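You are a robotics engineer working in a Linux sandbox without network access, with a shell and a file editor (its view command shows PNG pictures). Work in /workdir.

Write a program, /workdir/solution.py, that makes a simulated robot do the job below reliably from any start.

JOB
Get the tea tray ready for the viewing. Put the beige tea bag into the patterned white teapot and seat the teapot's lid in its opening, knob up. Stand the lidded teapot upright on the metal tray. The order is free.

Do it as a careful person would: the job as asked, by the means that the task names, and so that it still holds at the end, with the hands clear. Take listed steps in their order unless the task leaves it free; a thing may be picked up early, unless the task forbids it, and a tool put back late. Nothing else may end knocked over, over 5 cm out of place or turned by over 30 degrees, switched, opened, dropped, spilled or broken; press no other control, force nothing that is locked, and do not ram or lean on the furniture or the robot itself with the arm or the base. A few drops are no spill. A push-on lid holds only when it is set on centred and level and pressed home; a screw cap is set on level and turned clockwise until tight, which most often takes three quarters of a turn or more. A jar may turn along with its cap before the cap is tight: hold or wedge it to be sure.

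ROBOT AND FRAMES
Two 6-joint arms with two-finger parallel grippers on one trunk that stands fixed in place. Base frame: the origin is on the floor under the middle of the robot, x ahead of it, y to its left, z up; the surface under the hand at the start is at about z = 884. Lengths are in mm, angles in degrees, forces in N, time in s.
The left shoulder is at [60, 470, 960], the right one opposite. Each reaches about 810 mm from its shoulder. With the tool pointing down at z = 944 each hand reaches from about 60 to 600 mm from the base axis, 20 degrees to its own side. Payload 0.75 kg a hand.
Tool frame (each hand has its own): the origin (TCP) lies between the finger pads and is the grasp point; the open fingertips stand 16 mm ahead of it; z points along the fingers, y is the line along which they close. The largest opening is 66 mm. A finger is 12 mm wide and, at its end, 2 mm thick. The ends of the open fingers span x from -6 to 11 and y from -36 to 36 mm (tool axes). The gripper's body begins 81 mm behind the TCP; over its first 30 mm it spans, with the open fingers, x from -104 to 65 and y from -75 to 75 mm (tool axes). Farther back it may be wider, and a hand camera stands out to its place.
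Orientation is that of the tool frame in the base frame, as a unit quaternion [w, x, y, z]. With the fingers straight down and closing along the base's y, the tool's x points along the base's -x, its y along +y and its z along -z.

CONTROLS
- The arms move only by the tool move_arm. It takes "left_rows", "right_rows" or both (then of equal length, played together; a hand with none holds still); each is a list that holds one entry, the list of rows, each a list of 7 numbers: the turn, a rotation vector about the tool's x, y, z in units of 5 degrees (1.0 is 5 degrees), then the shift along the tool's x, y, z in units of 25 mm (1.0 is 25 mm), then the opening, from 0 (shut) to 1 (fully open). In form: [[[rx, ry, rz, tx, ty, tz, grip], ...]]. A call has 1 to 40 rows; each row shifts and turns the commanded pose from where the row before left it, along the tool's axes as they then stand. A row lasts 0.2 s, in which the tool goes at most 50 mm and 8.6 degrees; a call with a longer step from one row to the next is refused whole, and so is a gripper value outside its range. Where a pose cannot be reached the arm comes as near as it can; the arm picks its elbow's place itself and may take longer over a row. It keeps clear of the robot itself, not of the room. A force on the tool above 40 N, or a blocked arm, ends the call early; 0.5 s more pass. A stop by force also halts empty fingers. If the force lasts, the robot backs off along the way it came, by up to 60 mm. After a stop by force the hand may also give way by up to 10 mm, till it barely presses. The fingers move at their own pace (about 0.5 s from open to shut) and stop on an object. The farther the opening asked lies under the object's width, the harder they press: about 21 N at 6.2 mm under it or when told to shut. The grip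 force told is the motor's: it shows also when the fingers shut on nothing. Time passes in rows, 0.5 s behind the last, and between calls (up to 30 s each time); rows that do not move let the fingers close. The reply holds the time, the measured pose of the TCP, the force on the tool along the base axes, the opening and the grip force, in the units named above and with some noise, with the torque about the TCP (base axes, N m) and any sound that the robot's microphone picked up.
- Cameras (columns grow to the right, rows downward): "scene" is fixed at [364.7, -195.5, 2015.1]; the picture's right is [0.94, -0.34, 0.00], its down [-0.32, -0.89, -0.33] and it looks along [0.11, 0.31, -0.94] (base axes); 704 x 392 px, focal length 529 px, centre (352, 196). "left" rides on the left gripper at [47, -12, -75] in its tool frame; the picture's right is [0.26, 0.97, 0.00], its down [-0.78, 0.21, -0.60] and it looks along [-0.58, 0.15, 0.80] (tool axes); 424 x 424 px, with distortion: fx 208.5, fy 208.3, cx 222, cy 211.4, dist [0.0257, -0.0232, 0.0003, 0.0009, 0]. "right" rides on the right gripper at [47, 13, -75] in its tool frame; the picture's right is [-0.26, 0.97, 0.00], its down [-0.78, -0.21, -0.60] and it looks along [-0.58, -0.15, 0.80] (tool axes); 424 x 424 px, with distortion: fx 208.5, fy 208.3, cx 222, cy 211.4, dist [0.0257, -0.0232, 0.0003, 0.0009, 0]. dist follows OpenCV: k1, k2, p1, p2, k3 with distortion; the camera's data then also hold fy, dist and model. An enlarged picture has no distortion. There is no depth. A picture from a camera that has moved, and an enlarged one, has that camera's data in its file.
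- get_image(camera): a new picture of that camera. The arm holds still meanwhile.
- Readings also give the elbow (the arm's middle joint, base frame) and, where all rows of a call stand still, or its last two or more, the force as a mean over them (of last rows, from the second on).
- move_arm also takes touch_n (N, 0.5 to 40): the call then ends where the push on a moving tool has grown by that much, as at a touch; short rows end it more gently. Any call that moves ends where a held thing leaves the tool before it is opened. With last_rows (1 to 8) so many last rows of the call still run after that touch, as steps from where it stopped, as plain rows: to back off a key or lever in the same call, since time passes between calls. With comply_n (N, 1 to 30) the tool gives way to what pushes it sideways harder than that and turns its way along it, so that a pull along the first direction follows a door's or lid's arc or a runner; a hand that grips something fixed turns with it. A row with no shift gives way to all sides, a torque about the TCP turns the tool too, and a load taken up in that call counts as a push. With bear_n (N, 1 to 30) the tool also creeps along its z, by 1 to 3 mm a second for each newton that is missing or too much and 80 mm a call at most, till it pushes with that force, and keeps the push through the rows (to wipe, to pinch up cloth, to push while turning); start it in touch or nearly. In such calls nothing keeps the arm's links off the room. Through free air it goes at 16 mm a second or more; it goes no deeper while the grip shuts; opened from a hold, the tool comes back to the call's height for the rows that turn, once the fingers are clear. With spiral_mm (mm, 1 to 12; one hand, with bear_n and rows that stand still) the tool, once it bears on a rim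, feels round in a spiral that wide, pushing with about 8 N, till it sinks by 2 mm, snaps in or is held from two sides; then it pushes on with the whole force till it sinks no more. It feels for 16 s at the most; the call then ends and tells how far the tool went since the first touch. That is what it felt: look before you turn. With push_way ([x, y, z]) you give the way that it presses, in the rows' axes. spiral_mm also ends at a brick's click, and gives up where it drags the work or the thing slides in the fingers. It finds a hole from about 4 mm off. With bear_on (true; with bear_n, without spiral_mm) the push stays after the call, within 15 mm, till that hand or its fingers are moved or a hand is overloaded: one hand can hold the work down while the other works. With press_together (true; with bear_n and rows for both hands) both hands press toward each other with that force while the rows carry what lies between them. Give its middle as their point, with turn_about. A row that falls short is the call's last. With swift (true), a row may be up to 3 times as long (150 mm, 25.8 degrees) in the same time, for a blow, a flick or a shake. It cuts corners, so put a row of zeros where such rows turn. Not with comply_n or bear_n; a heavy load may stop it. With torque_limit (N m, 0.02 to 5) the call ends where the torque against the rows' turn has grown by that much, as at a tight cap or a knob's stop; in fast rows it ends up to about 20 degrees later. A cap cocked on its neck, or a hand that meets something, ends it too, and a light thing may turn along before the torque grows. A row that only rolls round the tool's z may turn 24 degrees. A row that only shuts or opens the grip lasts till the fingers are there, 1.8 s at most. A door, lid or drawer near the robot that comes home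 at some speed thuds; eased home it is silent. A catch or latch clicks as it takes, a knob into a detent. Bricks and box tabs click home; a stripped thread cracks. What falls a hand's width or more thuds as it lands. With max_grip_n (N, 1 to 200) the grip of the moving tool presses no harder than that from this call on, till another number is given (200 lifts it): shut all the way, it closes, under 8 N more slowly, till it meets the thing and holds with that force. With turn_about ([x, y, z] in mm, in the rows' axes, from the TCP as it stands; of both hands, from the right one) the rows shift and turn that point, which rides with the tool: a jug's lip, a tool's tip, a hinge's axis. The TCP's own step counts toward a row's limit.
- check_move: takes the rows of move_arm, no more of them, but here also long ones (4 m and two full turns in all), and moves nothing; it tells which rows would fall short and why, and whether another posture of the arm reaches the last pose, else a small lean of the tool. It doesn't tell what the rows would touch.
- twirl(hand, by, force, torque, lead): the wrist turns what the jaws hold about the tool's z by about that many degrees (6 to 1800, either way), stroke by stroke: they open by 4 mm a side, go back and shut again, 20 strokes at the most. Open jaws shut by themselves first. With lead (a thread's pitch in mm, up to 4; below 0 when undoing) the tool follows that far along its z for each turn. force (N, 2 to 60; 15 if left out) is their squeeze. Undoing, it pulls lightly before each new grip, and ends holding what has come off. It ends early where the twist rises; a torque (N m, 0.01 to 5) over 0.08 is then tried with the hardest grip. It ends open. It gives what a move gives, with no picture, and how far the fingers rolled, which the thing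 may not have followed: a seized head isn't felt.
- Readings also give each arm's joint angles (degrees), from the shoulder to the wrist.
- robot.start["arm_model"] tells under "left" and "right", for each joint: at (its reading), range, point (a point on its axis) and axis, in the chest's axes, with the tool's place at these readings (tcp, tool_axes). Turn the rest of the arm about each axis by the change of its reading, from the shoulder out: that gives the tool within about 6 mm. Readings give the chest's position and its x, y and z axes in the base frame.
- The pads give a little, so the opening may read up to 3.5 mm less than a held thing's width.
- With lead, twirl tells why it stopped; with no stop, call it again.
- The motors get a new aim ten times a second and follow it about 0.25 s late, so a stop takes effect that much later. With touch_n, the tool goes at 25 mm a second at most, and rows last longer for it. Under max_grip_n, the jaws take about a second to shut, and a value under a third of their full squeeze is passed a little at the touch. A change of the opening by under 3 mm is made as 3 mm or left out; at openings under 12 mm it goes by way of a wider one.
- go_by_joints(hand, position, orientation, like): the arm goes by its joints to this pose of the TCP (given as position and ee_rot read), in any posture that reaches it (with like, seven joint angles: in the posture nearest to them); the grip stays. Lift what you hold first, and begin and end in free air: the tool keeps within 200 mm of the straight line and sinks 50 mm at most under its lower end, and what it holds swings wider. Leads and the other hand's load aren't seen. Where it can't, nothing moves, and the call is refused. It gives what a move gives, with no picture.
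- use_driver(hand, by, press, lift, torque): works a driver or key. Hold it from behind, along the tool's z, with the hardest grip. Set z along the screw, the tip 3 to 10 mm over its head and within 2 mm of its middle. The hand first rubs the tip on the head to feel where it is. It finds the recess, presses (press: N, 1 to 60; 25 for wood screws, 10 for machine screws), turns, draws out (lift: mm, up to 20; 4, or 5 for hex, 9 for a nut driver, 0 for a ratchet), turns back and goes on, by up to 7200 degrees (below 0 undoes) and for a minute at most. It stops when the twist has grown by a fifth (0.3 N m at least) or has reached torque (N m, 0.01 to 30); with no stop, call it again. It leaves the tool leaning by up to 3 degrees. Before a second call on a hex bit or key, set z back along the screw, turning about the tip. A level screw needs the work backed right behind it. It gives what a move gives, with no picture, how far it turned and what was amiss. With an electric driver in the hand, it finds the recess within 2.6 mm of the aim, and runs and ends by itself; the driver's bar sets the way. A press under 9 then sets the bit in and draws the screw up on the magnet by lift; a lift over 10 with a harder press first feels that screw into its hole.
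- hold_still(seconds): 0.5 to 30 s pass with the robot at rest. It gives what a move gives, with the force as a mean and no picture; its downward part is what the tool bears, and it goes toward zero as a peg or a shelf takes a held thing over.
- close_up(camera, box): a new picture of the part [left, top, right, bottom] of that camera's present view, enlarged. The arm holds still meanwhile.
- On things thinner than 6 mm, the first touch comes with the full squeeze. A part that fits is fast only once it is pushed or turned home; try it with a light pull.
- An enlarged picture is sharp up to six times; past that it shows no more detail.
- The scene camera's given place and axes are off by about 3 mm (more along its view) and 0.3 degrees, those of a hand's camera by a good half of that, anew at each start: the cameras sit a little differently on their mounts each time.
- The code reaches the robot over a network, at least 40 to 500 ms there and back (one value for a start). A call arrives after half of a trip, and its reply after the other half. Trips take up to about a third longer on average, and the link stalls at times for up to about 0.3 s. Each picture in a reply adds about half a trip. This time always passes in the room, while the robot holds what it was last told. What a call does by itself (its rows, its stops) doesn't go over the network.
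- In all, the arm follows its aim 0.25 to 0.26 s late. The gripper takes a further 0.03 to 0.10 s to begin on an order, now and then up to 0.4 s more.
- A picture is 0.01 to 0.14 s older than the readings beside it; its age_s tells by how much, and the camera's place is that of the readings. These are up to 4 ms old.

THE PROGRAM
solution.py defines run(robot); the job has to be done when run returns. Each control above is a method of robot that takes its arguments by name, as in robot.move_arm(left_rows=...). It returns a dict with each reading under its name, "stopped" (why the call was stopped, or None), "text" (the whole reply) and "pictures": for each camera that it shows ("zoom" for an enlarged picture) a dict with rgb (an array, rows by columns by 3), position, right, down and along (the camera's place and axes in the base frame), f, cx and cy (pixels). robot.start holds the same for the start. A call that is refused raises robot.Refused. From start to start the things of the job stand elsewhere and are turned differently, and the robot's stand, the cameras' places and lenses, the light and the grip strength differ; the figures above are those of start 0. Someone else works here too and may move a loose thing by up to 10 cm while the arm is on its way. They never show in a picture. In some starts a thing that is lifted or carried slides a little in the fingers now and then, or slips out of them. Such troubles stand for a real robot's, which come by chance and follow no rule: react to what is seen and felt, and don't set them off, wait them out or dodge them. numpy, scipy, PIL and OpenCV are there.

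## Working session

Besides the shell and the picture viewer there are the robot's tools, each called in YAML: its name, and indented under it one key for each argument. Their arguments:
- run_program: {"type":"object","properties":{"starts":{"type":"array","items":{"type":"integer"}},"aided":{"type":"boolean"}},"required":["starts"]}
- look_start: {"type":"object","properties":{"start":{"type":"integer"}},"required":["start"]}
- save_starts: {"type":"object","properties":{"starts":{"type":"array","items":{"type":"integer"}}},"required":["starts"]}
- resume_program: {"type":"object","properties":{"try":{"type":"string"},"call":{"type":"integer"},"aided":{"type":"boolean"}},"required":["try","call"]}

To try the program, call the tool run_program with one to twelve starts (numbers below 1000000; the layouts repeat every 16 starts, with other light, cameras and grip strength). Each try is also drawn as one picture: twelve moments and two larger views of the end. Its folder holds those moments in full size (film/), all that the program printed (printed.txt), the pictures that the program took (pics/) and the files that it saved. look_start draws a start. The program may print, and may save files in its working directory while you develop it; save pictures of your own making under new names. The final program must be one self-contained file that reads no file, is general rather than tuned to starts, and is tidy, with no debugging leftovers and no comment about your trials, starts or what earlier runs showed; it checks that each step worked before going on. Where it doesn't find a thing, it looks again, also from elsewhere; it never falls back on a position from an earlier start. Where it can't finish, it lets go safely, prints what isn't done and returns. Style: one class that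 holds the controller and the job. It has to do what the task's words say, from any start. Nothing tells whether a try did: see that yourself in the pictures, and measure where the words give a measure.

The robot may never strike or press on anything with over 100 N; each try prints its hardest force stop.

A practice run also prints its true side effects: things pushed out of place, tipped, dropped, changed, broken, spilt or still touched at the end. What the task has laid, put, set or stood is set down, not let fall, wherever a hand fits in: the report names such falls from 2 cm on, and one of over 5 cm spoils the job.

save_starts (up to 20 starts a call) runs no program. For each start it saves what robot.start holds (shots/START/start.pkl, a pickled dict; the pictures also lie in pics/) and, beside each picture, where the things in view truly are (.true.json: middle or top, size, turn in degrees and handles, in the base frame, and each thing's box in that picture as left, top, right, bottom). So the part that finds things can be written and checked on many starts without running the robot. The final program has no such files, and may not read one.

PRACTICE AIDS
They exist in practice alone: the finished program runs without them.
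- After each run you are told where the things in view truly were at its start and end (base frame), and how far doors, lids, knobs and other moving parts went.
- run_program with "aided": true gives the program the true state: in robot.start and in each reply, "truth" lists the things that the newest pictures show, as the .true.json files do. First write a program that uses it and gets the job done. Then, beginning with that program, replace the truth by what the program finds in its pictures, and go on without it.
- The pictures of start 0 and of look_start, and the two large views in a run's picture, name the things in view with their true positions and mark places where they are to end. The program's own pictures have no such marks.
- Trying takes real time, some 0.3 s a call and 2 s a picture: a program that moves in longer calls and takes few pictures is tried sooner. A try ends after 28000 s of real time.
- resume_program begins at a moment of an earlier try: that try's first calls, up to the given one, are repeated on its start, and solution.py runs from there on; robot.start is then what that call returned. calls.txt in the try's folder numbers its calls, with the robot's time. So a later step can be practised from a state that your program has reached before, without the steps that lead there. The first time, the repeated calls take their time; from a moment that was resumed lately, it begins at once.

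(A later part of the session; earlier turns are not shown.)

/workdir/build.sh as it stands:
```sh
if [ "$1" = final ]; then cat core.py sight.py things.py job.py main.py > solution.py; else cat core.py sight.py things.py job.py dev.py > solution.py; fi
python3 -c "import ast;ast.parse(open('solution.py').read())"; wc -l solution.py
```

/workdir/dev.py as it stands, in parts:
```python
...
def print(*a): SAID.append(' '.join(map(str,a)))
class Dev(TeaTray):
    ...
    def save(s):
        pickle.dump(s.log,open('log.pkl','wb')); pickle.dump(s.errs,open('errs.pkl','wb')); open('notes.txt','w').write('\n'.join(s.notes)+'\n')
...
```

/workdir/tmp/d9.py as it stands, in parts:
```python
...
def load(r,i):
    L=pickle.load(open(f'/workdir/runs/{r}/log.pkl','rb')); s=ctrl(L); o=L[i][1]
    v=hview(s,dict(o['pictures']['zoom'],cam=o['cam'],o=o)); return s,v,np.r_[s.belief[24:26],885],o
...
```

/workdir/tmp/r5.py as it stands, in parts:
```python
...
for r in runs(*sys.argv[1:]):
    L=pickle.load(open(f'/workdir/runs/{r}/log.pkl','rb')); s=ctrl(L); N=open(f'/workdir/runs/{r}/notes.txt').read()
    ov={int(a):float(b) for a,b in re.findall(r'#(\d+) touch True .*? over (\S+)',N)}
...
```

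View /workdir/runs/039_start170/film.png

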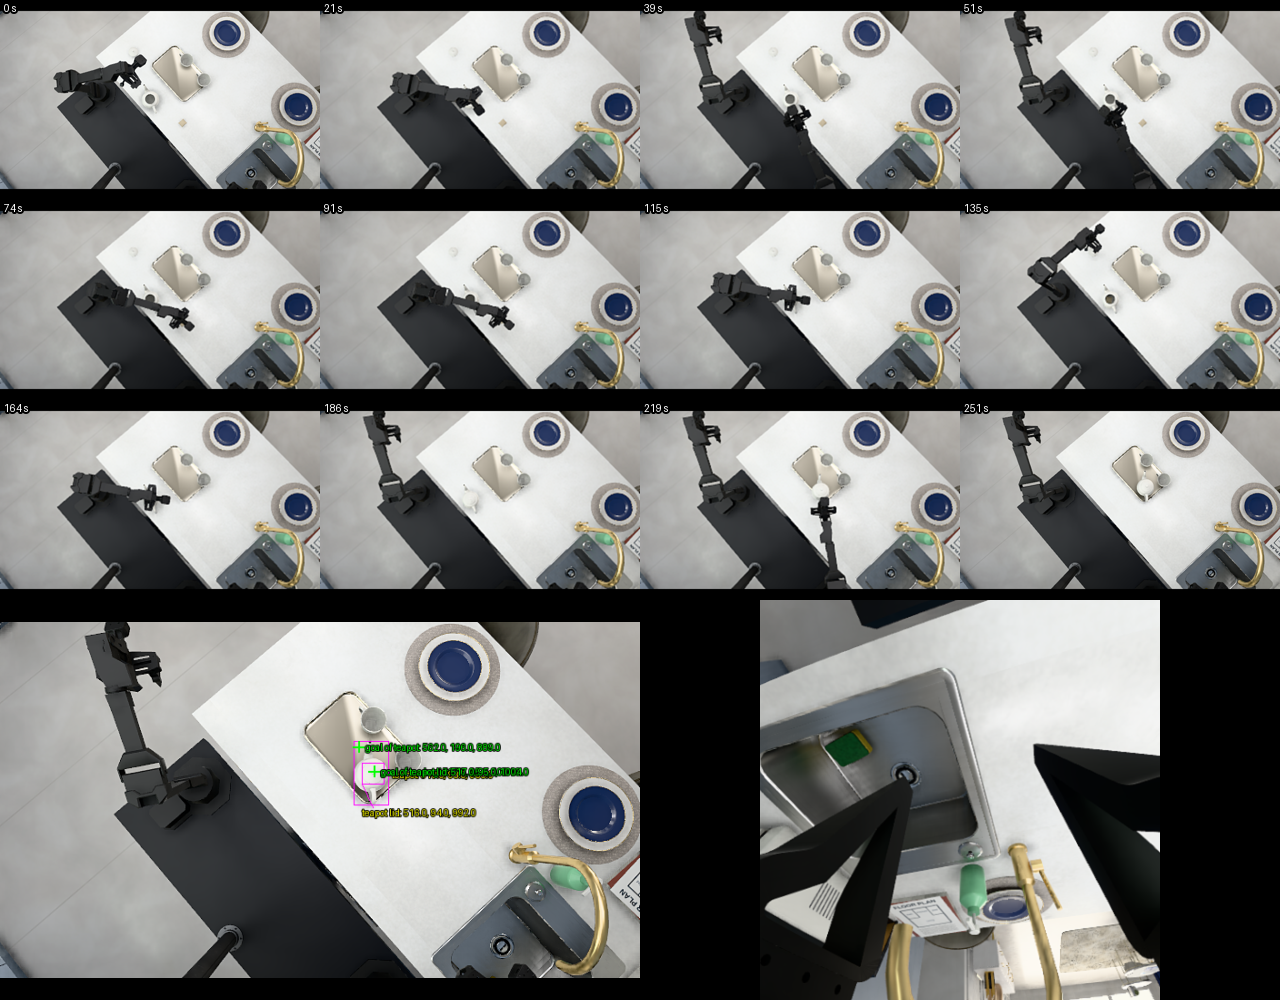

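```bash
cd /workdir && sh build.sh final && python3 -m pyflakes solution.py 2>&1 | head; grep -n "truth\|open(\|pickle" solution.py | head; cp solution.py old/final_a.py; md5sum solution.py
```

```text
1495 solution.py
python3.13: No module named pyflakes
f7f73739255c971f189f3bea2552d9ce  solution.py
```

run_program:
  starts: [1000,1001,1002,1003,1004,1005,1006,1007,1008,1009,1010,1011]

```text
start 1000: the program ran to its end; ended at 320 s after 209 calls; force stops 0; side effects: none; picture: runs/040_start1000/film.png
truly, at the start (base frame, mm): tea bag middle [350.0, -20.0, 890.0]; teapot middle [328.0, 147.0, 932.0], turned 90.0 degrees; teapot lid middle [309.0, 354.0, 901.0], turned -166.0 degrees; tea tray top [562.0, 139.0, 889.0], turned -74.0 degrees; teacup middle [449.0, 246.0, 920.0], turned -74.0 degrees; teacup middle [492.0, 76.0, 920.0], turned -74.0 degrees; tea tray middle [562.0, 139.0, 893.0], turned -74.0 degrees
truly, at the end (base frame, mm): teapot middle [574.0, 222.0, 936.0], turned 101.0 degrees; teapot lid middle [575.0, 224.0, 992.0], turned -119.0 degrees; tea tray top [562.0, 139.0, 889.0], turned -74.0 degrees
truly, parts that move: top island drawer slides from 0 (shut) to 424 (open) mm: 0 at the start, 0 to 0 on the way, 0 at the end
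Trouble: the teapot was moved
Next: put the tea bag into the teapot
Next: seat the lid on the teapot
Next: stand the teapot on the tray
Done: the lidded teapot stands on the tray.

start 1001: the program ran to its end; ended at 353 s after 215 calls; force stops 0; side effects: none; picture: runs/040_start1001/film.png
truly, at the start (base frame, mm): tea bag middle [400.0, -70.0, 890.0]; teapot middle [328.0, 227.0, 932.0], turned -178.0 degrees; teapot lid middle [311.0, 465.0, 901.0], turned -163.0 degrees; tea tray top [626.0, 199.0, 889.0], turned -96.0 degrees; teacup middle [561.0, 340.0, 920.0], turned -96.0 degrees; teacup middle [537.0, 167.0, 920.0], turned -97.0 degrees
truly, at the end (base frame, mm): teapot middle [690.0, 309.0, 936.0], turned 109.0 degrees; teapot lid middle [689.0, 312.0, 992.0], turned 80.0 degrees; tea tray top [626.0, 199.0, 889.0], turned -96.0 degrees
truly, parts that move: top island drawer slides from 0 (shut) to 424 (open) mm: 0 at the start, 0 to 0 on the way, 0 at the end
Next: put the tea bag into the teapot
Next: seat the lid on the teapot
Trouble: the left arm was stopped: stopped in row 1 (left hand): the held thing left the tool; the commanded pose is now the measured one
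Next: seat the lid on the teapot
Next: stand the teapot on the tray
Done: the lidded teapot stands on the tray.

start 1002: the program ran to its end; ended at 435 s after 323 calls; force stops 0; side effects: none; picture: runs/040_start1002/film.png
truly, at the start (base frame, mm): tea bag middle [350.0, -70.0, 890.0]; teapot middle [292.0, 191.0, 932.0], turned -109.0 degrees; teapot lid middle [425.0, 526.0, 901.0], turned 168.0 degrees; tea tray top [562.0, 196.0, 889.0], turned 90.0 degrees
truly, at the end (base frame, mm): teapot middle [524.0, 98.0, 936.0], turned -119.0 degrees; teapot lid middle [524.0, 94.0, 992.0], turned 145.0 degrees; tea tray top [562.0, 196.0, 889.0], turned 90.0 degrees
truly, parts that move: tap lever turns from 0 (shut) to 50 (open) degrees: 0 at the start, 0 to 0 on the way, 0 at the end
Next: put the tea bag into the teapot
Next: seat the lid on the teapot
Trouble: the left arm was stopped: stopped in row 5 (left hand): the held thing left the tool; the commanded pose is now the measured one
Next: seat the lid on the teapot
Next: seat the lid on the teapot
Trouble: the left arm was stopped: stopped in row 6 (left hand): the held thing left the tool; the commanded pose is now the measured one
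Next: seat the lid on the teapot
Trouble: the left arm was stopped: stopped in row 5 (left hand): the held thing left the tool; the commanded pose is now the measured one
Next: seat the lid on the teapot
Next: seat the lid on the teapot
Next: stand the teapot on the tray
Done: the lidded teapot stands on the tray.

start 1003: the program ran to its end; ended at 269 s after 210 calls; force stops 0; side effects: none; picture: runs/040_start1003/film.png
truly, at the start (base frame, mm): tea bag middle [350.0, -20.0, 890.0]; teapot middle [335.0, 306.0, 932.0], turned -73.0 degrees; teapot lid middle [311.0, 542.0, 901.0], turned -29.0 degrees; tea tray top [627.0, 267.0, 889.0], turned -75.0 degrees; teacup middle [516.0, 376.0, 920.0], turned -75.0 degrees; teacup middle [556.0, 205.0, 920.0], turned -75.0 degrees; tea tray middle [627.0, 267.0, 893.0], turned -75.0 degrees
truly, at the end (base frame, mm): teapot middle [643.0, 376.0, 936.0], turned 119.0 degrees; teapot lid middle [643.0, 377.0, 992.0], turned 128.0 degrees; tea tray top [627.0, 267.0, 889.0], turned -75.0 degrees
truly, parts that move: top island drawer slides from 0 (shut) to 424 (open) mm: 0 at the start, 0 to 0 on the way, 0 at the end; dishwasher door turns from 0 (shut) to 88 (open) degrees: -0 at the start, -0 to -0 on the way, -0 at the end
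Trouble: the teapot was moved
Next: put the tea bag into the teapot
Next: seat the lid on the teapot
Next: stand the teapot on the tray
Next: stand the teapot on the tray
Done: the lidded teapot stands on the tray.

start 1004: the program ran to its end; ended at 391 s after 321 calls; force stops 0; side effects: none; picture: runs/040_start1004/film.png
truly, at the start (base frame, mm): tea bag middle [400.0, -70.0, 890.0]; teapot middle [346.0, 139.0, 932.0], turned -146.0 degrees; teapot lid middle [341.0, 441.0, 901.0], turned -13.0 degrees; tea tray top [648.0, 58.0, 889.0], turned -109.0 degrees; teacup middle [614.0, 210.0, 920.0], turned -108.0 degrees
truly, at the end (base frame, mm): tea bag middle [677.0, -38.0, 901.0]; teapot middle [669.0, -47.0, 936.0], turned -145.0 degrees; teapot lid middle [667.0, -48.0, 992.0], turned -54.0 degrees; tea tray top [668.0, 67.0, 889.0], turned -105.0 degrees
truly, parts that move: top island drawer slides from 0 (shut) to 424 (open) mm: 0 at the start, 0 to 0 on the way, 0 at the end; dishwasher door turns from 0 (shut) to 88 (open) degrees: -0 at the start, -0 to -0 on the way, -0 at the end; middle island drawer slides from 0 (shut) to 424 (open) mm: 0 at the start, 0 to 0 on the way, 0 at the end; tap lever turns from 0 (shut) to 50 (open) degrees: 0 at the start, 0 to 0 on the way, 0 at the end
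Trouble: the teapot was moved
Next: put the tea bag into the teapot
Next: seat the lid on the teapot
Next: stand the teapot on the tray
Trouble: the teapot slides in the fingers
Next: stand the teapot on the tray
Trouble: the teapot slides in the fingers
Next: stand the teapot on the tray
Done: the lidded teapot stands on the tray.

start 1005: the program ran to its end; ended at 285 s after 208 calls; force stops 0; side effects: none; picture: runs/040_start1005/film.png
truly, at the start (base frame, mm): tea bag middle [400.0, -20.0, 890.0]; teapot middle [430.0, 121.0, 932.0], turned 6.0 degrees; teapot lid middle [421.0, 416.0, 901.0], turned -78.0 degrees; tea tray top [713.0, 108.0, 889.0], turned 97.0 degrees
truly, at the end (base frame, mm): tea bag middle [668.0, 188.0, 900.0]; teapot middle [675.0, 197.0, 936.0], turned 118.0 degrees; teapot lid middle [674.0, 200.0, 992.0], turned 5.0 degrees; tea tray top [713.0, 108.0, 889.0], turned 97.0 degrees
truly, parts that move: top island drawer slides from 0 (shut) to 424 (open) mm: 0 at the start, 0 to 0 on the way, 0 at the end; dishwasher door turns from 0 (shut) to 88 (open) degrees: -0 at the start, -0 to -0 on the way, -0 at the end; middle island drawer slides from 0 (shut) to 424 (open) mm: 0 at the start, 0 to 0 on the way, 0 at the end
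Next: put the tea bag into the teapot
Next: seat the lid on the teapot
Next: stand the teapot on the tray
Next: stand the teapot on the tray
Done: the lidded teapot stands on the tray.

start 1006: the program ran to its end; ended at 252 s after 202 calls; force stops 0; side effects: none; picture: runs/040_start1006/film.png
truly, at the start (base frame, mm): tea bag middle [400.0, -20.0, 890.0]; teapot middle [351.0, 148.0, 932.0], turned 117.0 degrees; teapot lid middle [342.0, 452.0, 901.0], turned 125.0 degrees; tea tray top [653.0, 140.0, 889.0], turned 119.0 degrees
truly, at the end (base frame, mm): teapot middle [584.0, 197.0, 936.0], turned 119.0 degrees; teapot lid middle [581.0, 197.0, 992.0], turned 74.0 degrees
truly, parts that move: top island drawer slides from 0 (shut) to 424 (open) mm: 0 at the start, 0 to 0 on the way, 0 at the end; dishwasher door turns from 0 (shut) to 88 (open) degrees: -0 at the start, -0 to -0 on the way, -0 at the end
Next: put the tea bag into the teapot
Next: seat the lid on the teapot
Next: stand the teapot on the tray
Done: the lidded teapot stands on the tray.

start 1007: the program ran to its end; ended at 296 s after 208 calls; force stops 0; side effects: none; picture: runs/040_start1007/film.png
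truly, at the start (base frame, mm): tea bag middle [350.0, -20.0, 890.0]; teapot middle [284.0, 145.0, 932.0], turned 127.0 degrees; teapot lid middle [328.0, 357.0, 901.0], turned -105.0 degrees; tea tray top [567.0, 111.0, 889.0], turned -87.0 degrees; teacup middle [481.0, 240.0, 920.0], turned -87.0 degrees; teacup middle [484.0, 66.0, 920.0], turned -88.0 degrees; tea tray middle [567.0, 111.0, 893.0], turned -87.0 degrees
truly, at the end (base frame, mm): tea bag middle [598.0, 226.0, 901.0]; teapot middle [603.0, 210.0, 936.0], turned 99.0 degrees; teapot lid middle [603.0, 214.0, 992.0], turned -151.0 degrees; tea tray top [567.0, 111.0, 889.0], turned -87.0 degrees
truly, parts that move: top island drawer slides from 0 (shut) to 424 (open) mm: 0 at the start, 0 to 0 on the way, 0 at the end; dishwasher door turns from 0 (shut) to 88 (open) degrees: -0 at the start, -0 to -0 on the way, -0 at the end
Trouble: the teapot was moved
Next: put the tea bag into the teapot
Next: seat the lid on the teapot
Next: stand the teapot on the tray
Done: the lidded teapot stands on the tray.

start 1008: the program ran to its end; ended at 245 s after 186 calls; force stops 0; side effects: none; picture: runs/040_start1008/film.png
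truly, at the start (base frame, mm): tea bag middle [450.0, -20.0, 890.0]; teapot middle [440.0, 143.0, 932.0], turned 51.0 degrees; teapot lid middle [464.0, 381.0, 901.0], turned -86.0 degrees; tea tray top [707.0, 120.0, 889.0], turned 90.0 degrees
truly, at the end (base frame, mm): tea bag middle [660.0, 176.0, 900.0]; teapot middle [668.0, 182.0, 936.0], turned 121.0 degrees; teapot lid middle [665.0, 184.0, 992.0], turned -39.0 degrees; tea tray top [707.0, 120.0, 889.0], turned 90.0 degrees
truly, parts that move: dishwasher program dial turns from 0 (shut) to 240 (open) degrees: 0 at the start, 0 to 0 on the way, 0 at the end; top island drawer slides from 0 (shut) to 424 (open) mm: 0 at the start, 0 to 0 on the way, 0 at the end; dishwasher door turns from 0 (shut) to 88 (open) degrees: -0 at the start, -0 to -0 on the way, -0 at the end; middle island drawer slides from 0 (shut) to 424 (open) mm: 0 at the start, 0 to 0 on the way, 0 at the end
Next: put the tea bag into the teapot
Next: seat the lid on the teapot
Next: stand the teapot on the tray
Done: the lidded teapot stands on the tray.

start 1009: the program ran to its end; ended at 257 s after 198 calls; force stops 0; side effects: none; picture: runs/040_start1009/film.png
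truly, at the start (base frame, mm): tea bag middle [400.0, -220.0, 890.0]; teapot middle [381.0, 41.0, 932.0], turned -79.0 degrees; teapot lid middle [439.0, 389.0, 901.0], turned 100.0 degrees; tea tray top [652.0, 83.0, 889.0], turned 79.0 degrees
truly, at the end (base frame, mm): teapot middle [595.0, 2.0, 936.0], turned -116.0 degrees; teapot lid middle [595.0, -1.0, 992.0], turned 13.0 degrees; tea tray top [652.0, 83.0, 889.0], turned 79.0 degrees
truly, parts that move: top island drawer slides from 0 (shut) to 424 (open) mm: 0 at the start, 0 to 0 on the way, 0 at the end; dishwasher door turns from 0 (shut) to 88 (open) degrees: -0 at the start, -0 to -0 on the way, -0 at the end
Trouble: the teapot was moved
Next: put the tea bag into the teapot
Next: seat the lid on the teapot
Next: stand the teapot on the tray
Done: the lidded teapot stands on the tray.

start 1010: the program ran to its end; ended at 256 s after 192 calls; force stops 0; side effects: none; picture: runs/040_start1010/film.png
truly, at the start (base frame, mm): tea bag middle [450.0, -170.0, 890.0]; teapot middle [434.0, 64.0, 932.0], turned 72.0 degrees; teapot lid middle [419.0, 431.0, 901.0], turned -39.0 degrees; tea tray top [689.0, 216.0, 889.0], turned -92.0 degrees; teacup middle [603.0, 177.0, 920.0], turned -92.0 degrees; teacup middle [613.0, 352.0, 920.0], turned -92.0 degrees
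truly, at the end (base frame, mm): teapot middle [749.0, 316.0, 936.0], turned 121.0 degrees; teapot lid middle [745.0, 319.0, 992.0], turned -33.0 degrees; tea tray top [689.0, 216.0, 889.0], turned -92.0 degrees
truly, parts that move: top island drawer slides from 0 (shut) to 424 (open) mm: 0 at the start, 0 to 0 on the way, 0 at the end; dishwasher program dial turns from 0 (shut) to 240 (open) degrees: 0 at the start, 0 to 0 on the way, 0 at the end; dishwasher door turns from 0 (shut) to 88 (open) degrees: -0 at the start, -0 to -0 on the way, -0 at the end
Next: put the tea bag into the teapot
Next: seat the lid on the teapot
Next: stand the teapot on the tray
Done: the lidded teapot stands on the tray.

start 1011: the program ran to its end; ended at 270 s after 203 calls; force stops 0; side effects: none; picture: runs/040_start1011/film.png
truly, at the start (base frame, mm): tea bag middle [400.0, -120.0, 890.0]; teapot middle [397.0, 12.0, 932.0], turned -175.0 degrees; teapot lid middle [311.0, 235.0, 901.0], turned 136.0 degrees; tea tray top [666.0, 75.0, 889.0], turned -94.0 degrees; teacup middle [578.0, 40.0, 920.0], turned -94.0 degrees; teacup middle [596.0, 214.0, 920.0], turned -94.0 degrees
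truly, at the end (base frame, mm): tea bag middle [698.0, -25.0, 900.0]; teapot middle [701.0, -29.0, 936.0], turned -155.0 degrees; teapot lid middle [699.0, -30.0, 992.0], turned 149.0 degrees; tea tray top [666.0, 75.0, 889.0], turned -94.0 degrees
truly, parts that move: top island drawer slides from 0 (shut) to 424 (open) mm: 0 at the start, 0 to 0 on the way, 0 at the end; dishwasher door turns from 0 (shut) to 88 (open) degrees: -0 at the start, -0 to -0 on the way, -0 at the end; tap lever turns from 0 (shut) to 50 (open) degrees: 0 at the start, 0 to 0 on the way, 0 at the end
Trouble: the teapot was moved
Next: put the tea bag into the teapot
Next: seat the lid on the teapot
Next: stand the teapot on the tray
Done: the lidded teapot stands on the tray.
```

```bash
cd /workdir && ls runs/040_start1000 runs/040_start1000/film && ls runs/040_start1000/pics | head -80 | tr '\n' ' ' && head -c 1500 runs/040_start1000/calls.txt
```

```text
runs/040_start1000:
calls.txt
film
film.png
pics
printed.txt
solution.py

runs/040_start1000/film:
00_0s.png
01_21s.png
02_41s.png
03_64s.png
04_82s.png
05_108s.png
06_141s.png
07_173s.png
08_205s.png
09_240s.png
10_281s.png
11_320s.png
000_left.json 000_left.png 000_right.json 000_right.png 000_scene.json 000_scene.png 002_zoom.json 002_zoom.png 004_zoom.json 004_zoom.png 005_zoom.json 005_zoom.png 006_zoom.json 006_zoom.png 009_zoom.json 009_zoom.png 012_zoom.json 012_zoom.png 017_zoom.json 017_zoom.png 022_zoom.json 022_zoom.png 026_zoom.json 026_zoom.png 029_zoom.json 029_zoom.png 030_zoom.json 030_zoom.png 031_zoom.json 031_zoom.png 032_zoom.json 032_zoom.png 035_zoom.json 035_zoom.png 038_zoom.json 038_zoom.png 043_zoom.json 043_zoom.png 048_zoom.json 048_zoom.png 049_zoom.json 049_zoom.png 053_zoom.json 053_zoom.png 058_zoom.json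 058_zoom.png 063_zoom.json 063_zoom.png 067_zoom.json 067_zoom.png 068_zoom.json 068_zoom.png 069_zoom.json 069_zoom.png 070_zoom.json 070_zoom.png 071_zoom.json 071_zoom.png 072_zoom.json 072_zoom.png 076_zoom.json 076_zoom.png 078_zoom.json 078_zoom.png 098_zoom.json 098_zoom.png 103_zoom.json 103_zoom.png 105_zoom.json 105_zoom.png 106_zoom.json 106_zoom.png 110_zoom.json 110_zoom.png 119_zoom.json 119_zoom.png 122_zoom.json 122_zoom.png 126_zoom.json 126_zoom.png 1 4.9 s move_arm
2 5.1 s close_up
3 6.6 s close_up
4 7.4 s close_up
5 7.9 s close_up
6 14.7 s move_arm
7 14.9 s close_up
8 17.8 s move_arm
9 18.9 s move_arm
10 19.1 s close_up
11 20.9 s move_arm
12 24.4 s move_arm
13 25.7 s move_arm
14 26.0 s close_up
15 27.8 s move_arm
16 29.2 s move_arm
17 30.1 s move_arm
18 30.4 s close_up
19 33.0 s move_arm
20 34.0 s move_arm
21 34.2 s close_up
22 41.4 s move_arm
23 41.7 s close_up
24 42.5 s close_up
25 43.0 s close_up
26 43.8 s close_up
27 50.1 s move_arm
28 50.4 s close_up
29 53.4 s move_arm
30 54.5 s move_arm
31 54.8 s close_up
32 56.6 s move_arm
33 60.0 s move_arm
34 61.3 s move_arm
35 61.6 s close_up
36 63.5 s move_arm
37 69.7 s move_arm
38 70.0 s close_up
39 70.8 s close_up
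40 75.6 s move_arm
41 76.8 s move_arm
42 77.0 s close_up
43 79.1 s move_arm
44 81.6 s move_arm
45 83.2 s move_arm
46 83.4 s close_up
47 85.5 s move_arm
48 89.3 s move_arm
49 90.9 s move_arm
50 91.1 s close_up
51 93.3 s move_arm
52 98.5 s move_arm
53 98.7 s close_up
54 99.4 s close_up
55 100.0 s close_up
56 100.3 s close_up
57 100.7 s close_up
58 101.1 s close_up
59 108.0 s move_arm
60 110.2 s move_arm
61 110.4 s close_up
62 111.9 s move_arm
63 112.1 s close_up
64 113.6 s move_arm
65 114.7 s move_arm
66 115.7 s move_arm
67 116.8 s move_arm
68 118.2 s move_arm
69 119.2 s move_arm
70 120.2 s move_arm
71 121.1 s move_arm
72 122.1 s move_arm
73 123.0 s move_arm
74 124.0 s move_arm
75 125.0 s move_arm
76 125.9 s move_arm
77 126.9 s move_arm
78 133.1 s move_arm
79 134.7
```

View /workdir/runs/040_start1004/film.png

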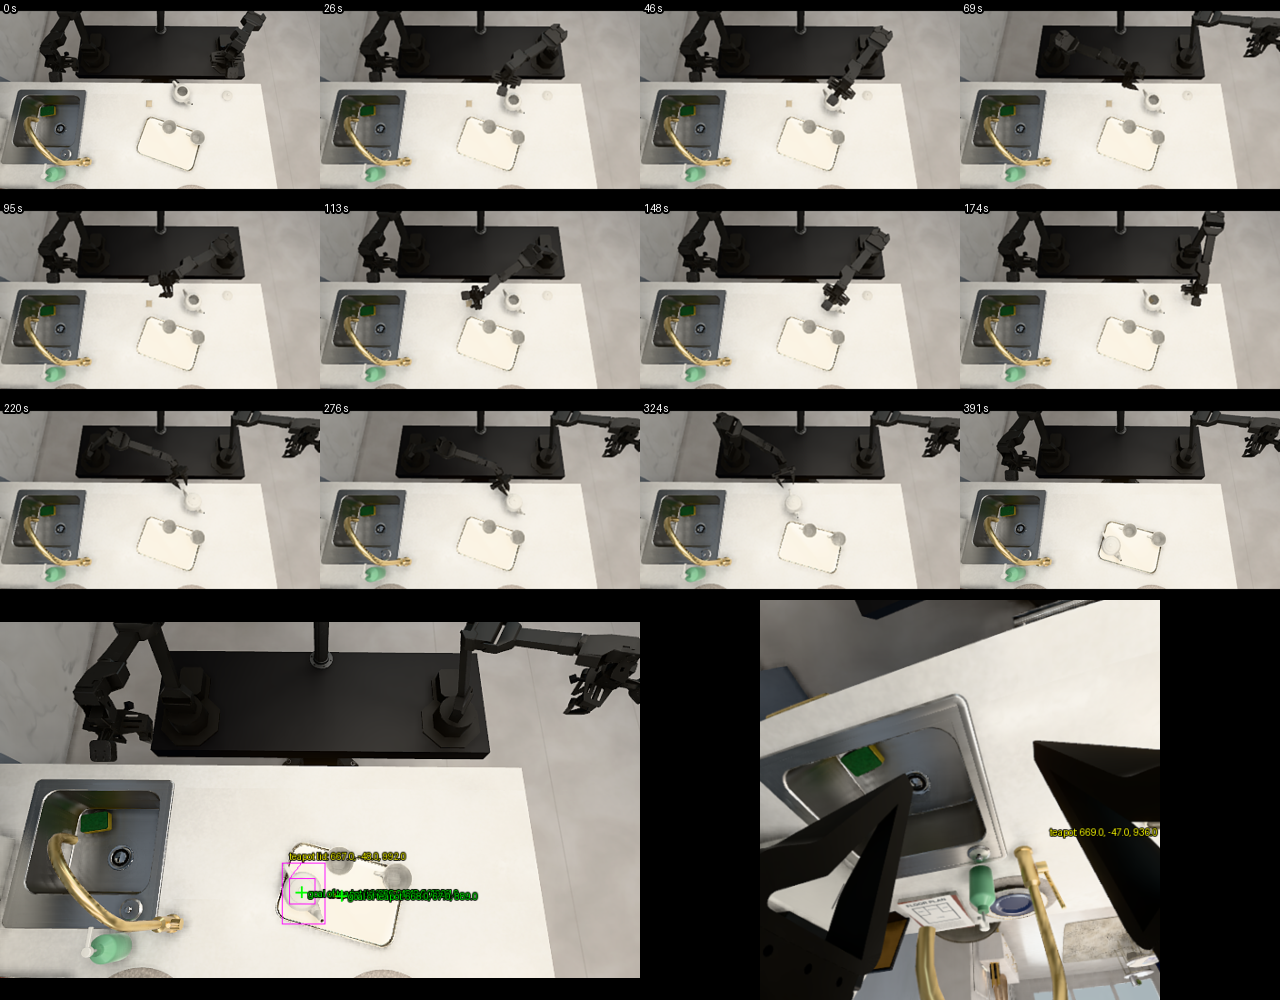

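```bash
cd /workdir && python3 - <<'EOF'
import json,glob,os,numpy as np
from PIL import Image,ImageDraw
run='runs/040_start1004'
fs=sorted(glob.glob(run+'/pics/*_zoom.json'))
print(open(fs[-1]).read()[:600])
rows=[]
for f in fs:
    j=json.load(open(f))
    rows.append((os.path.basename(f)[:3],'S' if j['position'][2]>1600 else 'h',round(j['f'])))
print(' '.join('%s%s%d'%r for r in rows))
EOF
tail -130 runs/040_start1004/calls.txt | awk '{printf "%s:%s:%s ",$1,$2,substr($4,1,1)}'
```

```text
{"position": [722.0, 3.4, 2043.9], "right": [-0.009, 1.0, 0.0], "down": [0.9556, 0.0086, -0.2946], "along": [-0.2946, -0.0027, -0.9556], "f": 1133.3, "cx": 396.3, "cy": -85.3, "age_s": 0.045}
003S431 004S911 005S431 006S1204 009h268 012h268 017h268 022h268 026h268 029S911 030S1204 031S911 032S1194 035h268 038h268 043h268 048S911 049S1194 053h268 058h268 063h268 067S911 068S1194 069S431 070S2460 071S2460 075h268 077h268 101h268 106h268 108h268 109h268 113h268 122S2214 125h268 129S911 130S1194 132S431 133S2460 134S2440 138h268 140h268 153h268 156h268 163h268 171h375 175h361 179S911 180S1194 183h268 184S2357 188S2357 194h268 200h268 201S2285 220S911 221S1194 225h268 226S2379 229S2379 238h268 242h268 243S2285 245h268 246S2267 248h268 249S2249 251h268 252S2249 254h268 255S2226 257h268 258S2232 261h268 262S2214 264h268 265S2214 267h268 268S2181 305S911 306S1179 310h268 311S2322 314S2322 321h268 324h268 326h268 328h268 331h268 333h268 335h268 337h268 339h268 340S690 359S911 360S1133
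192:263.8:m 193:263.8:c 194:264.5:c 195:265.9:m 196:267.3:m 197:267.4:c 198:268.8:m 199:269.8:m 200:270.7:m 201:271.5:m 202:272.4:m 203:273.2:m 204:274.4:m 205:275.9:m 206:276.1:c 207:278.3:m 208:279.4:m 209:279.4:c 210:279.5:c 211:281.4:m 212:281.4:c 213:281.5:c 214:283.4:m 215:283.4:c 216:283.5:c 217:285.3:m 218:285.4:c 219:285.5:c 220:287.1:m 221:287.2:c 222:287.3:c 223:289.1:m 224:289.2:c 225:289.3:c 226:291.1:m 227:291.2:c 228:291.3:c 229:293.1:m 230:293.2:c 231:293.3:c 232:295.1:m 233:295.2:c 234:295.3:c 235:298.4:m 236:300.4:m 237:301.1:m 238:301.9:m 239:302.7:m 240:303.4:m 241:304.2:m 242:305.0:m 243:305.8:m 244:306.5:m 245:307.3:m 246:308.1:m 247:308.9:m 248:309.6:m 249:310.4:m 250:311.2:m 251:312.0:m 252:312.7:m 253:313.5:m 254:314.3:m 255:315.1:m 256:315.8:m 257:316.7:m 258:317.5:m 259:318.2:m 260:319.0:m 261:320.4:m 262:322.4:m 263:323.8:m 264:324.9:m 265:326.5:m 266:327.7:m 267:329.2:m 268:334.2:m 269:334.3:c 270:334.7:c 271:340.2:m 272:341.6:m 273:341.6:c 274:342.2:c 275:343.6:m 276:345.0:m 277:345.0:c 278:346.7:m 279:347.4:m 280:348.2:m 281:349.0:m 282:350.4:m 283:351.9:m 284:352.0:c 285:354.2:m 286:355.3:m 287:355.4:c 288:357.2:m 289:357.2:c 290:358.8:m 291:358.9:c 292:360.8:m 293:360.9:c 294:362.7:m 295:362.8:c 296:364.6:m 297:364.7:c 298:366.3:m 299:366.3:c 300:368.1:m 301:368.2:c 302:368.3:c 303:370.6:m 304:371.3:m 305:372.1:m 306:372.9:m 307:373.8:m 308:374.5:m 309:375.3:m 310:376.1:m 311:376.9:m 312:378.3:m 313:380.4:m 314:382.2:m 315:383.4:m 316:384.9:m 317:386.1:m 318:387.1:m 319:390.4:m 320:390.5:c 321:390.9:c 
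```

```bash
cd /workdir && cat > tmp/pv.py <<'EOF'
import sys
from PIL import Image,ImageDraw
# pv.py cols width run:idx,run:idx ...
cols,w=int(sys.argv[1]),int(sys.argv[2]); items=[]
for a in sys.argv[3:]:
    run,idx=a.split(':')
    items+=[(run,int(i)) for i in idx.split(',')]
ims=[]
for run,i in items:
    im=Image.open('/workdir/runs/%s/pics/%03d_zoom.png'%(run,i)).convert('RGB')
    im=im.resize((w,int(w*im.height/im.width))); ImageDraw.Draw(im).text((3,3),'%s %d'%(run[-9:],i),fill=(255,0,0)); ims.append(im)
h=max(i.height for i in ims); rows=(len(ims)+cols-1)//cols
o=Image.new('RGB',(cols*w,rows*h))
for k,im in enumerate(ims): o.paste(im,(k%cols*w,k//cols*h))
o.save('/workdir/tmp/v.png')
EOF
python3 tmp/pv.py 3 460 040_start1004:220,243,246,249,252,255,258,262,265,268,305,359
```

```text
(no output)
```

View /workdir/tmp/v.png

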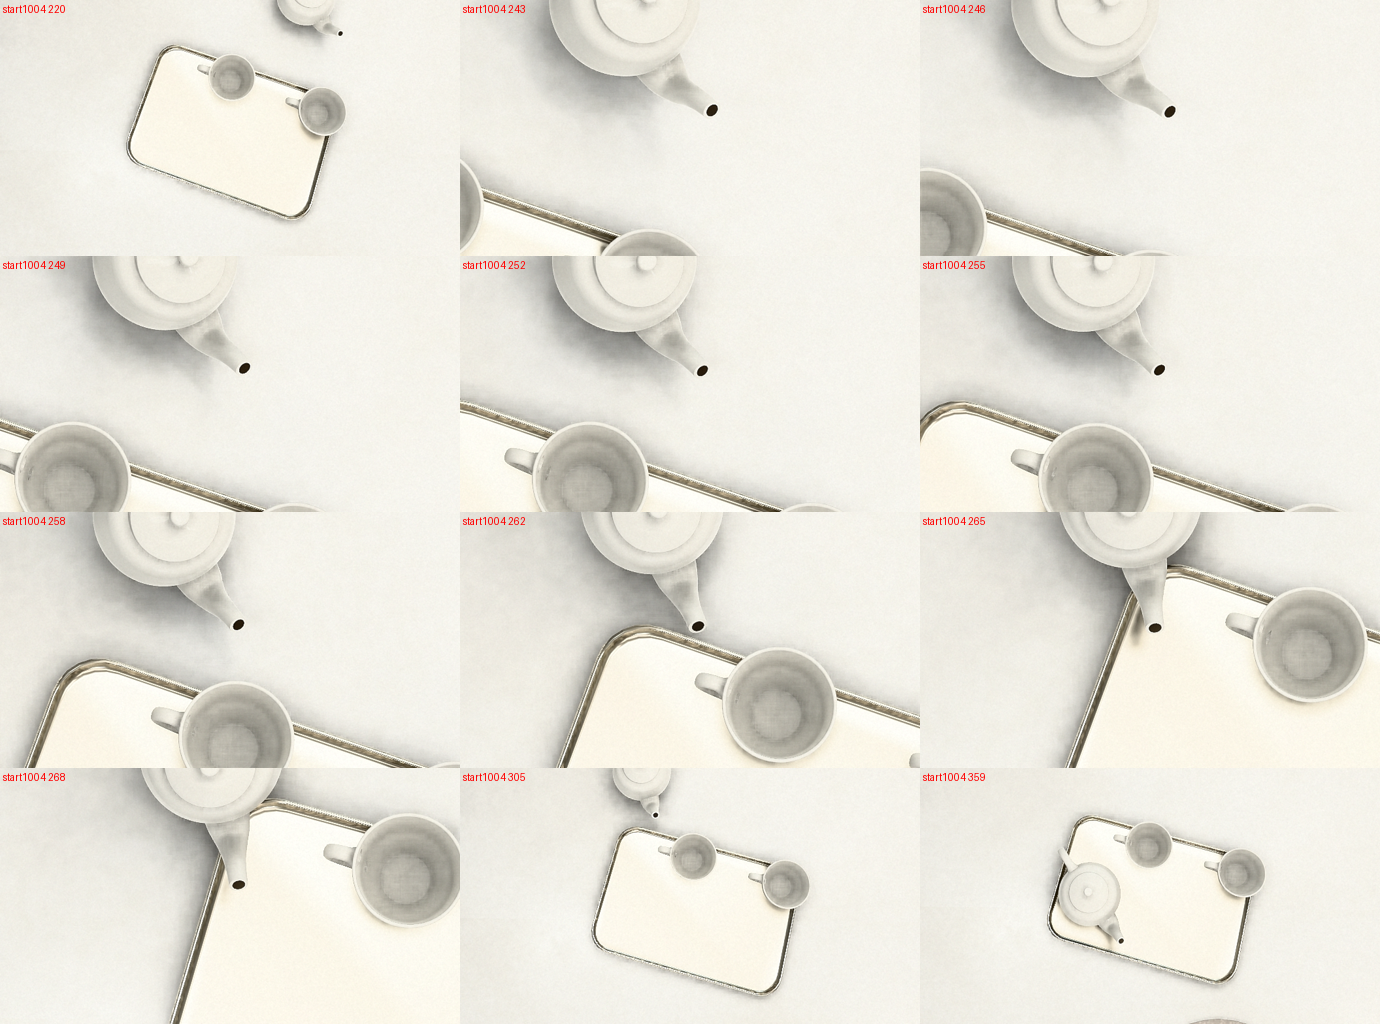

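```bash
cd /workdir && grep "pot_hangs_level" runs/03[0-9]_*/notes.txt runs/02[6-9]_*/notes.txt | sed 's/runs\///; s/\/notes.txt//' | cut -c1-120 | head -100; ls runs | cut -c1-3 | uniq -c | tail -20 | tr '\n' ' '
```

```text
030_start113:#220 pot_hangs_level True match 0.47 node 0/35 t1 w6.4 f25 q2 74 lean 40
030_start113:#223 pot_hangs_level True match 0.46 node 6/35 t1 w6.4 f25 q2 89 lean 40
030_start115:#204 pot_hangs_level True match 0.38 node 0/45 t24 w9.0 f27 q2 74 lean 40
030_start115:#207 pot_hangs_level False match 0.45 node 6/45 t18 w8.7 f27 q2 80 lean 40
030_start123:#161 pot_hangs_level True match 0.50 node 22/67 t4 w6.8 f33 q2 137 lean 40
034_start114:#225 pot_hangs_level True match 0.55 node 18/89 t5 w7.0 f25 q2 90 lean 56
034_start114:#228 pot_hangs_level True match 0.50 node 23/89 t4 w7.0 f25 q2 89 lean 56
034_start114:#231 pot_hangs_level True match 0.49 node 29/89 t5 w7.0 f25 q2 79 lean 56
034_start114:#234 pot_hangs_level True match 0.50 node 35/89 t5 w7.1 f25 q2 68 lean 56
034_start114:#237 pot_hangs_level True match 0.52 node 41/89 t4 w7.0 f25 q2 60 lean 58
034_start114:#240 pot_hangs_level True match 0.55 node 47/89 t1 w7.0 f25 q2 55 lean 60
034_start114:#248 pot_hangs_level True match 0.55 node 70/89 t6 w7.0 f24 q2 67 lean 55
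034_start114:#253 pot_hangs_level False match 0.53 node 82/89 t5 w7.0 f25 q2 56 lean 56
034_start139:#173 pot_hangs_level True match 0.46 node 28/67 t5 w6.6 f33 q2 133 lean 40
034_start139:#176 pot_hangs_level True match 0.52 node 33/67 t5 w6.6 f33 q2 125 lean 40
034_start139:#179 pot_hangs_level True match 0.53 node 38/67 t5 w6.6 f33 q2 117 lean 40
034_start143:#140 pot_hangs_level True match 0.54 node 0/83 t1 w6.3 f33 q2 137 lean 40
034_start143:#143 pot_hangs_level True match 0.52 node 6/83 t1 w6.3 f33 q2 142 lean 40
034_start143:#146 pot_hangs_level True match 0.53 node 12/83 t1 w6.3 f33 q2 147 lean 40
034_start143:#153 pot_hangs_level True match 0.53 node 29/83 t1 w6.3 f33 q2 143 lean 39
034_start143:#156 pot_hangs_level True match 0.53 node 35/83 t1 w6.4 f33 q2 134 lean 40
039_start178:#137 pot_hangs_level True node 0/81 t19 w9.8 f33 q2 79 lean 56
039_start178:#140 pot_hangs_level False node 6/81 t20 w9.9 f33 q2 91 lean 56
039_start178:#204 pot_hangs_level True node 67/79 t6 w7.0 f33 q2 65 lean 55
039_start180:#169 pot_hangs_level False node 0/81 t45 w9.9 f34 q2 100 lean 56
039_start180:#242 pot_hangs_level True node 51/75 t6 w7.3 f33 q2 67 lean 55
026_start2:#174 pot_hangs_level True match 0.86 node 46/81 t6 w6.6 f32 q2 53 lean 61
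026_start2:#176 pot_hangs_level True match 0.86 node 51/81 t6 w6.6 f32 q2 55 lean 61
027_start107:#166 pot_hangs_level True match 0.55 node 28/69 t2 w6.2 f28 q2 133 lean 39
027_start108:#183 pot_hangs_level True match 0.53 node 38/67 t8 w7.0 f33 q2 111 lean 56
027_start108:#186 pot_hangs_level True match 0.51 node 44/67 t8 w7.0 f33 q2 109 lean 56
027_start108:#189 pot_hangs_level True match 0.34 node 50/67 t12 w7.0 f33 q2 102 lean 56
027_start108:#192 pot_hangs_level False match 0.34 node 55/67 t12 w7.0 f33 q2 94 lean 56
027_start109:#173 pot_hangs_level True match 0.51 node 10/37 t1 w6.3 f33 q2 67 lean 40
027_start109:#176 pot_hangs_level True match 0.54 node 15/37 t1 w6.3 f33 q2 63 lean 40
027_start110:#146 pot_hangs_level True match 0.54 node 0/37 t2 w6.7 f33 q2 130 lean 40
027_start110:#149 pot_hangs_level True match 0.53 node 5/37 t2 w6.7 f33 q2 128 lean 40
      4 021       6 022       1 023       1 024       1 025       6 026      12 027       8 028       8 029      12 030       6 031       3 032       8 033      12 034       8 035       8 036       6 037       5 038      12 039      12 040 
```

```bash
cd /workdir && cat tmp/off.py; ls tmp/*.py | tr '\n' ' '; du -sh runs; df -h /workdir | tail -1; nproc
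```

```text
import sys; sys.path.insert(0,'/workdir')
from ld import *
import os,json,time,types
from types import SimpleNamespace as NS
core=types.ModuleType('core'); sys.modules['core']=core
exec(''.join(open('/workdir/'+f).read() for f in os.environ.get('PARTS','core.py sight.py things.py job.py').split() if os.path.exists('/workdir/'+f)),core.__dict__)
from core import *
def ctrl(L): return core.TeaTray(NS(start=L[0][1]))
def hview(s,p):
    o=p['o']; h=p['cam']; s.belief=o['belief'].copy(); s.reading.update(o)
    for k in o['shift']: s.mount[k].shift=o['shift'][k]
    v=s.as_view(p,h)
    if hasattr(s,'free_of_fingers'): v.free=s.free_of_fingers(v)
    if h!='scene':
        R=v.axes@s.mount[h].axes.T; v.joints=s.inverse(h,v.eye-R@s.mount[h].eye,R); s.place_view(v)
    return v
def plane(s,v,c,u,w,r0,r1,z0,z1,res=.2,gam=1):
    a,b=np.meshgrid(np.arange(r0,r1,res),np.arange(z1,z0,-res))
    uv=s.project(v,c+a[...,None]*u+b[...,None]*w).astype(np.float32); im=cv2.remap(v.rgb,uv[...,0],uv[...,1],cv2.INTER_CUBIC).clip(0,255)
    return (255*(im/255.)**gam).astype(np.uint8)
def show(v,g=2): return (255*(v.rgb/255.)**g).astype(np.uint8).copy()
def dots(s,v,im,P,col=(255,0,0),r=0):
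    for u in s.project(v,np.reshape(P,(-1,3))): cv2.circle(im,tuple(int(round(k)) for k in u.clip(-99,9999)),r,col,-1 if r<2 else 1)
def way(a): return np.array([np.cos(np.radians(a)),np.sin(np.radians(a)),0])
def truth(T):
    yaw=T['teapot']['yaw']; o=NS(pot=np.r_[T['teapot']['centre'][:2],T['teapot']['centre'][2]-47]+2.8*way(yaw),yaw=yaw)
    if 'tea tray' in T:
        o.tray_yaw=ty=T['tea tray']['yaw']; o.tray=np.array(T['tea tray']['top']); o.cups=[o.tray+x*way(ty)+y*way(ty+90) for x,y in((-145,-80),(30,-85))]
    if 'teapot lid' in T: o.lid=np.array(T['teapot lid']['centre'])-[0,0,16]
    if 'tea bag' in T: o.bag=np.r_[T['tea bag']['centre'][:2],885]
    return o
def layout(i):
    T={}
    for k in (i,i%16,i%16+16):
      for f in glob.glob(f'/workdir/shots/{k}/pics/*.true.json'):
        for t in json.load(open(f))['things']: T.setdefault(t['name'],t)
    return truth(T)
def fresh(i=0): return core.TeaTray(NS(start=pickle.load(open(f'/workdir/shots/{i}/start.pkl','rb'))))
def runs(*pre): return [r for r in sorted(os.listdir('/workdir/runs')) if r.startswith(pre) and os.path.exists(f'/workdir/runs/{r}/log.pkl')]
def plan(s): h,hold,w=s.plan_pot(); return NS(hand=h,hold=hold,way=w,cost=getattr(s,'total',0))
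tmp/b7.py tmp/b8.py tmp/c1.py tmp/c2.py tmp/c3.py tmp/c4.py tmp/c5.py tmp/core_old.py tmp/core_old2.py tmp/d1.py tmp/d10.py tmp/d2.py tmp/d3.py tmp/d4.py tmp/d5.py tmp/d6.py tmp/d7.py tmp/d8.py tmp/d9.py tmp/ds.py tmp/e1.py tmp/e_wrap.py tmp/ed1.py tmp/ed2.py tmp/ed3.py tmp/ed4.py tmp/f1.py tmp/f2.py tmp/f3.py tmp/f4.py tmp/g1.py tmp/g2.py tmp/g3.py tmp/h1.py tmp/h2.py tmp/h3.py tmp/h4.py tmp/h5.py tmp/h6.py tmp/job_old.py tmp/l1.py tmp/l2.py tmp/l3.py tmp/l4.py tmp/l5.py tmp/lay.py tmp/ld.py tmp/lib0.py tmp/m1.py tmp/m2.py tmp/m3.py tmp/m4.py tmp/m5.py tmp/m6.py tmp/m7.py tmp/m8.py tmp/m9.py tmp/mini.py tmp/mont.py tmp/n1.py tmp/n10.py tmp/n11.py tmp/n2.py tmp/n3.py tmp/n4.py tmp/n5.py tmp/n6.py tmp/n7.py tmp/n8.py tmp/n9.py tmp/off.py tmp/p1.py tmp/p2.py tmp/p3.py tmp/p4.py tmp/p5.py tmp/p6.py tmp/pl.py tmp/pv.py tmp/q1.py tmp/q10.py tmp/q2.py tmp/q3.py tmp/q4.py tmp/q5.py tmp/q6.py tmp/q7.py tmp/q8.py tmp/q9.py tmp/r1.py tmp/r10.py tmp/r2.py tmp/r3.py tmp/r4.py tmp/r5.py tmp/r6.py tmp/r7.py tmp/r8.py tmp/r9.py tmp/rep.py tmp/s1.py tmp/sight_old.py tmp/sm.py tmp/t1.py tmp/u1.py tmp/u2.py tmp/u3.py tmp/u4.py tmp/u5.py tmp/u6.py tmp/v.py tmp/v2.py tmp/vis.py tmp/w1.py tmp/w2.py tmp/w3.py tmp/w4.py 18G	runs
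/dev/vda        252G   20G   62G  25% /
2
```

```bash
cd /workdir/tmp && cat ld.py && cat > x1.py <<'EOF'
import pickle,os,numpy as np,re
R='/workdir/runs/'
out=[]
for r in sorted(os.listdir(R)):
    if not ('026'<=r[:3]<='039') or not os.path.exists(R+r+'/log.pkl'): continue
    notes=open(R+r+'/notes.txt').read().split('\n')
    if not any('take_hold_of_pot' in n for n in notes): continue
    L=pickle.load(open(R+r+'/log.pkl','rb'))
    plan=None
    for n in notes:
        if 'plan_pot' in n: plan=n
        if 'take_hold_of_pot' in n:
            i=int(n.split()[0][1:]); m=re.search(r'plan_pot (\w+) side (\d+) lean (\d+)',plan); hand,lean=m[1],int(m[3])
            if lean not in (40,56): continue
            seq=[]
            for k in range(i,len(L)):
                o=L[k][1]; tag=o['tag']
                if 'pot_hangs_level' in tag and o['cam']==hand: seq.append((k,round(o[hand+'_grip_width'],1),o['T']['teapot']['tilt'],o['T']['teapot']['centre'][2]))
                if 'set_pot_down' in tag or 'survey' in tag: break
            out.append((r,i,hand,lean,L[i][1][hand+'_grip_width'],L[i][1][hand+'_grip_force'],seq))
pickle.dump(out,open('x1.pkl','wb'))
for r,i,hand,lean,w,f,seq in sorted(out,key=lambda o:o[4]):
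    if seq: print(r,i,hand[0],lean,'w%.1f f%.0f'%(w,f),'w0 %.1f wmax %.1f'%(seq[0][1],max(s[1] for s in seq)),'t0 %d tmax %d'%(seq[0][2],max(s[2] for s in seq)))
EOF
timeout 560 python3 x1.py
```

```text
import pickle,cv2,numpy as np,glob
np.set_printoptions(precision=3,suppress=True,linewidth=160)
def pics(run):
    L=pickle.load(open(f'/workdir/runs/{run}/log.pkl','rb'))
    out=[]
    for k,o in L:
        if k!='pic': last=o
        if k=='pic':
            o={**last,**o}
            p=dict(list(o['pictures'].values())[0]); p.update(tag=o['tag'],cam=o['cam'],o=o); out.append(p)
    return L,out
def grid(ims,n,path,size=None):
    if size: ims=[cv2.resize(i,size,interpolation=cv2.INTER_AREA) for i in ims]
    while len(ims)%n: ims=ims+[ims[0]*0]
    cv2.imwrite(path,np.vstack([np.hstack(ims[i:i+n]) for i in range(0,len(ims),n)])[...,::-1])Traceback (most recent call last):
  File "/workdir/tmp/x1.py", line 18, in <module>
    if 'pot_hangs_level' in tag and o['cam']==hand: seq.append((k,round(o[hand+'_grip_width'],1),o['T']['teapot']['tilt'],o['T']['teapot']['centre'][2]))
                                                                        ~^^^^^^^^^^^^^^^^^^^^
KeyError: 'left_grip_width'
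```

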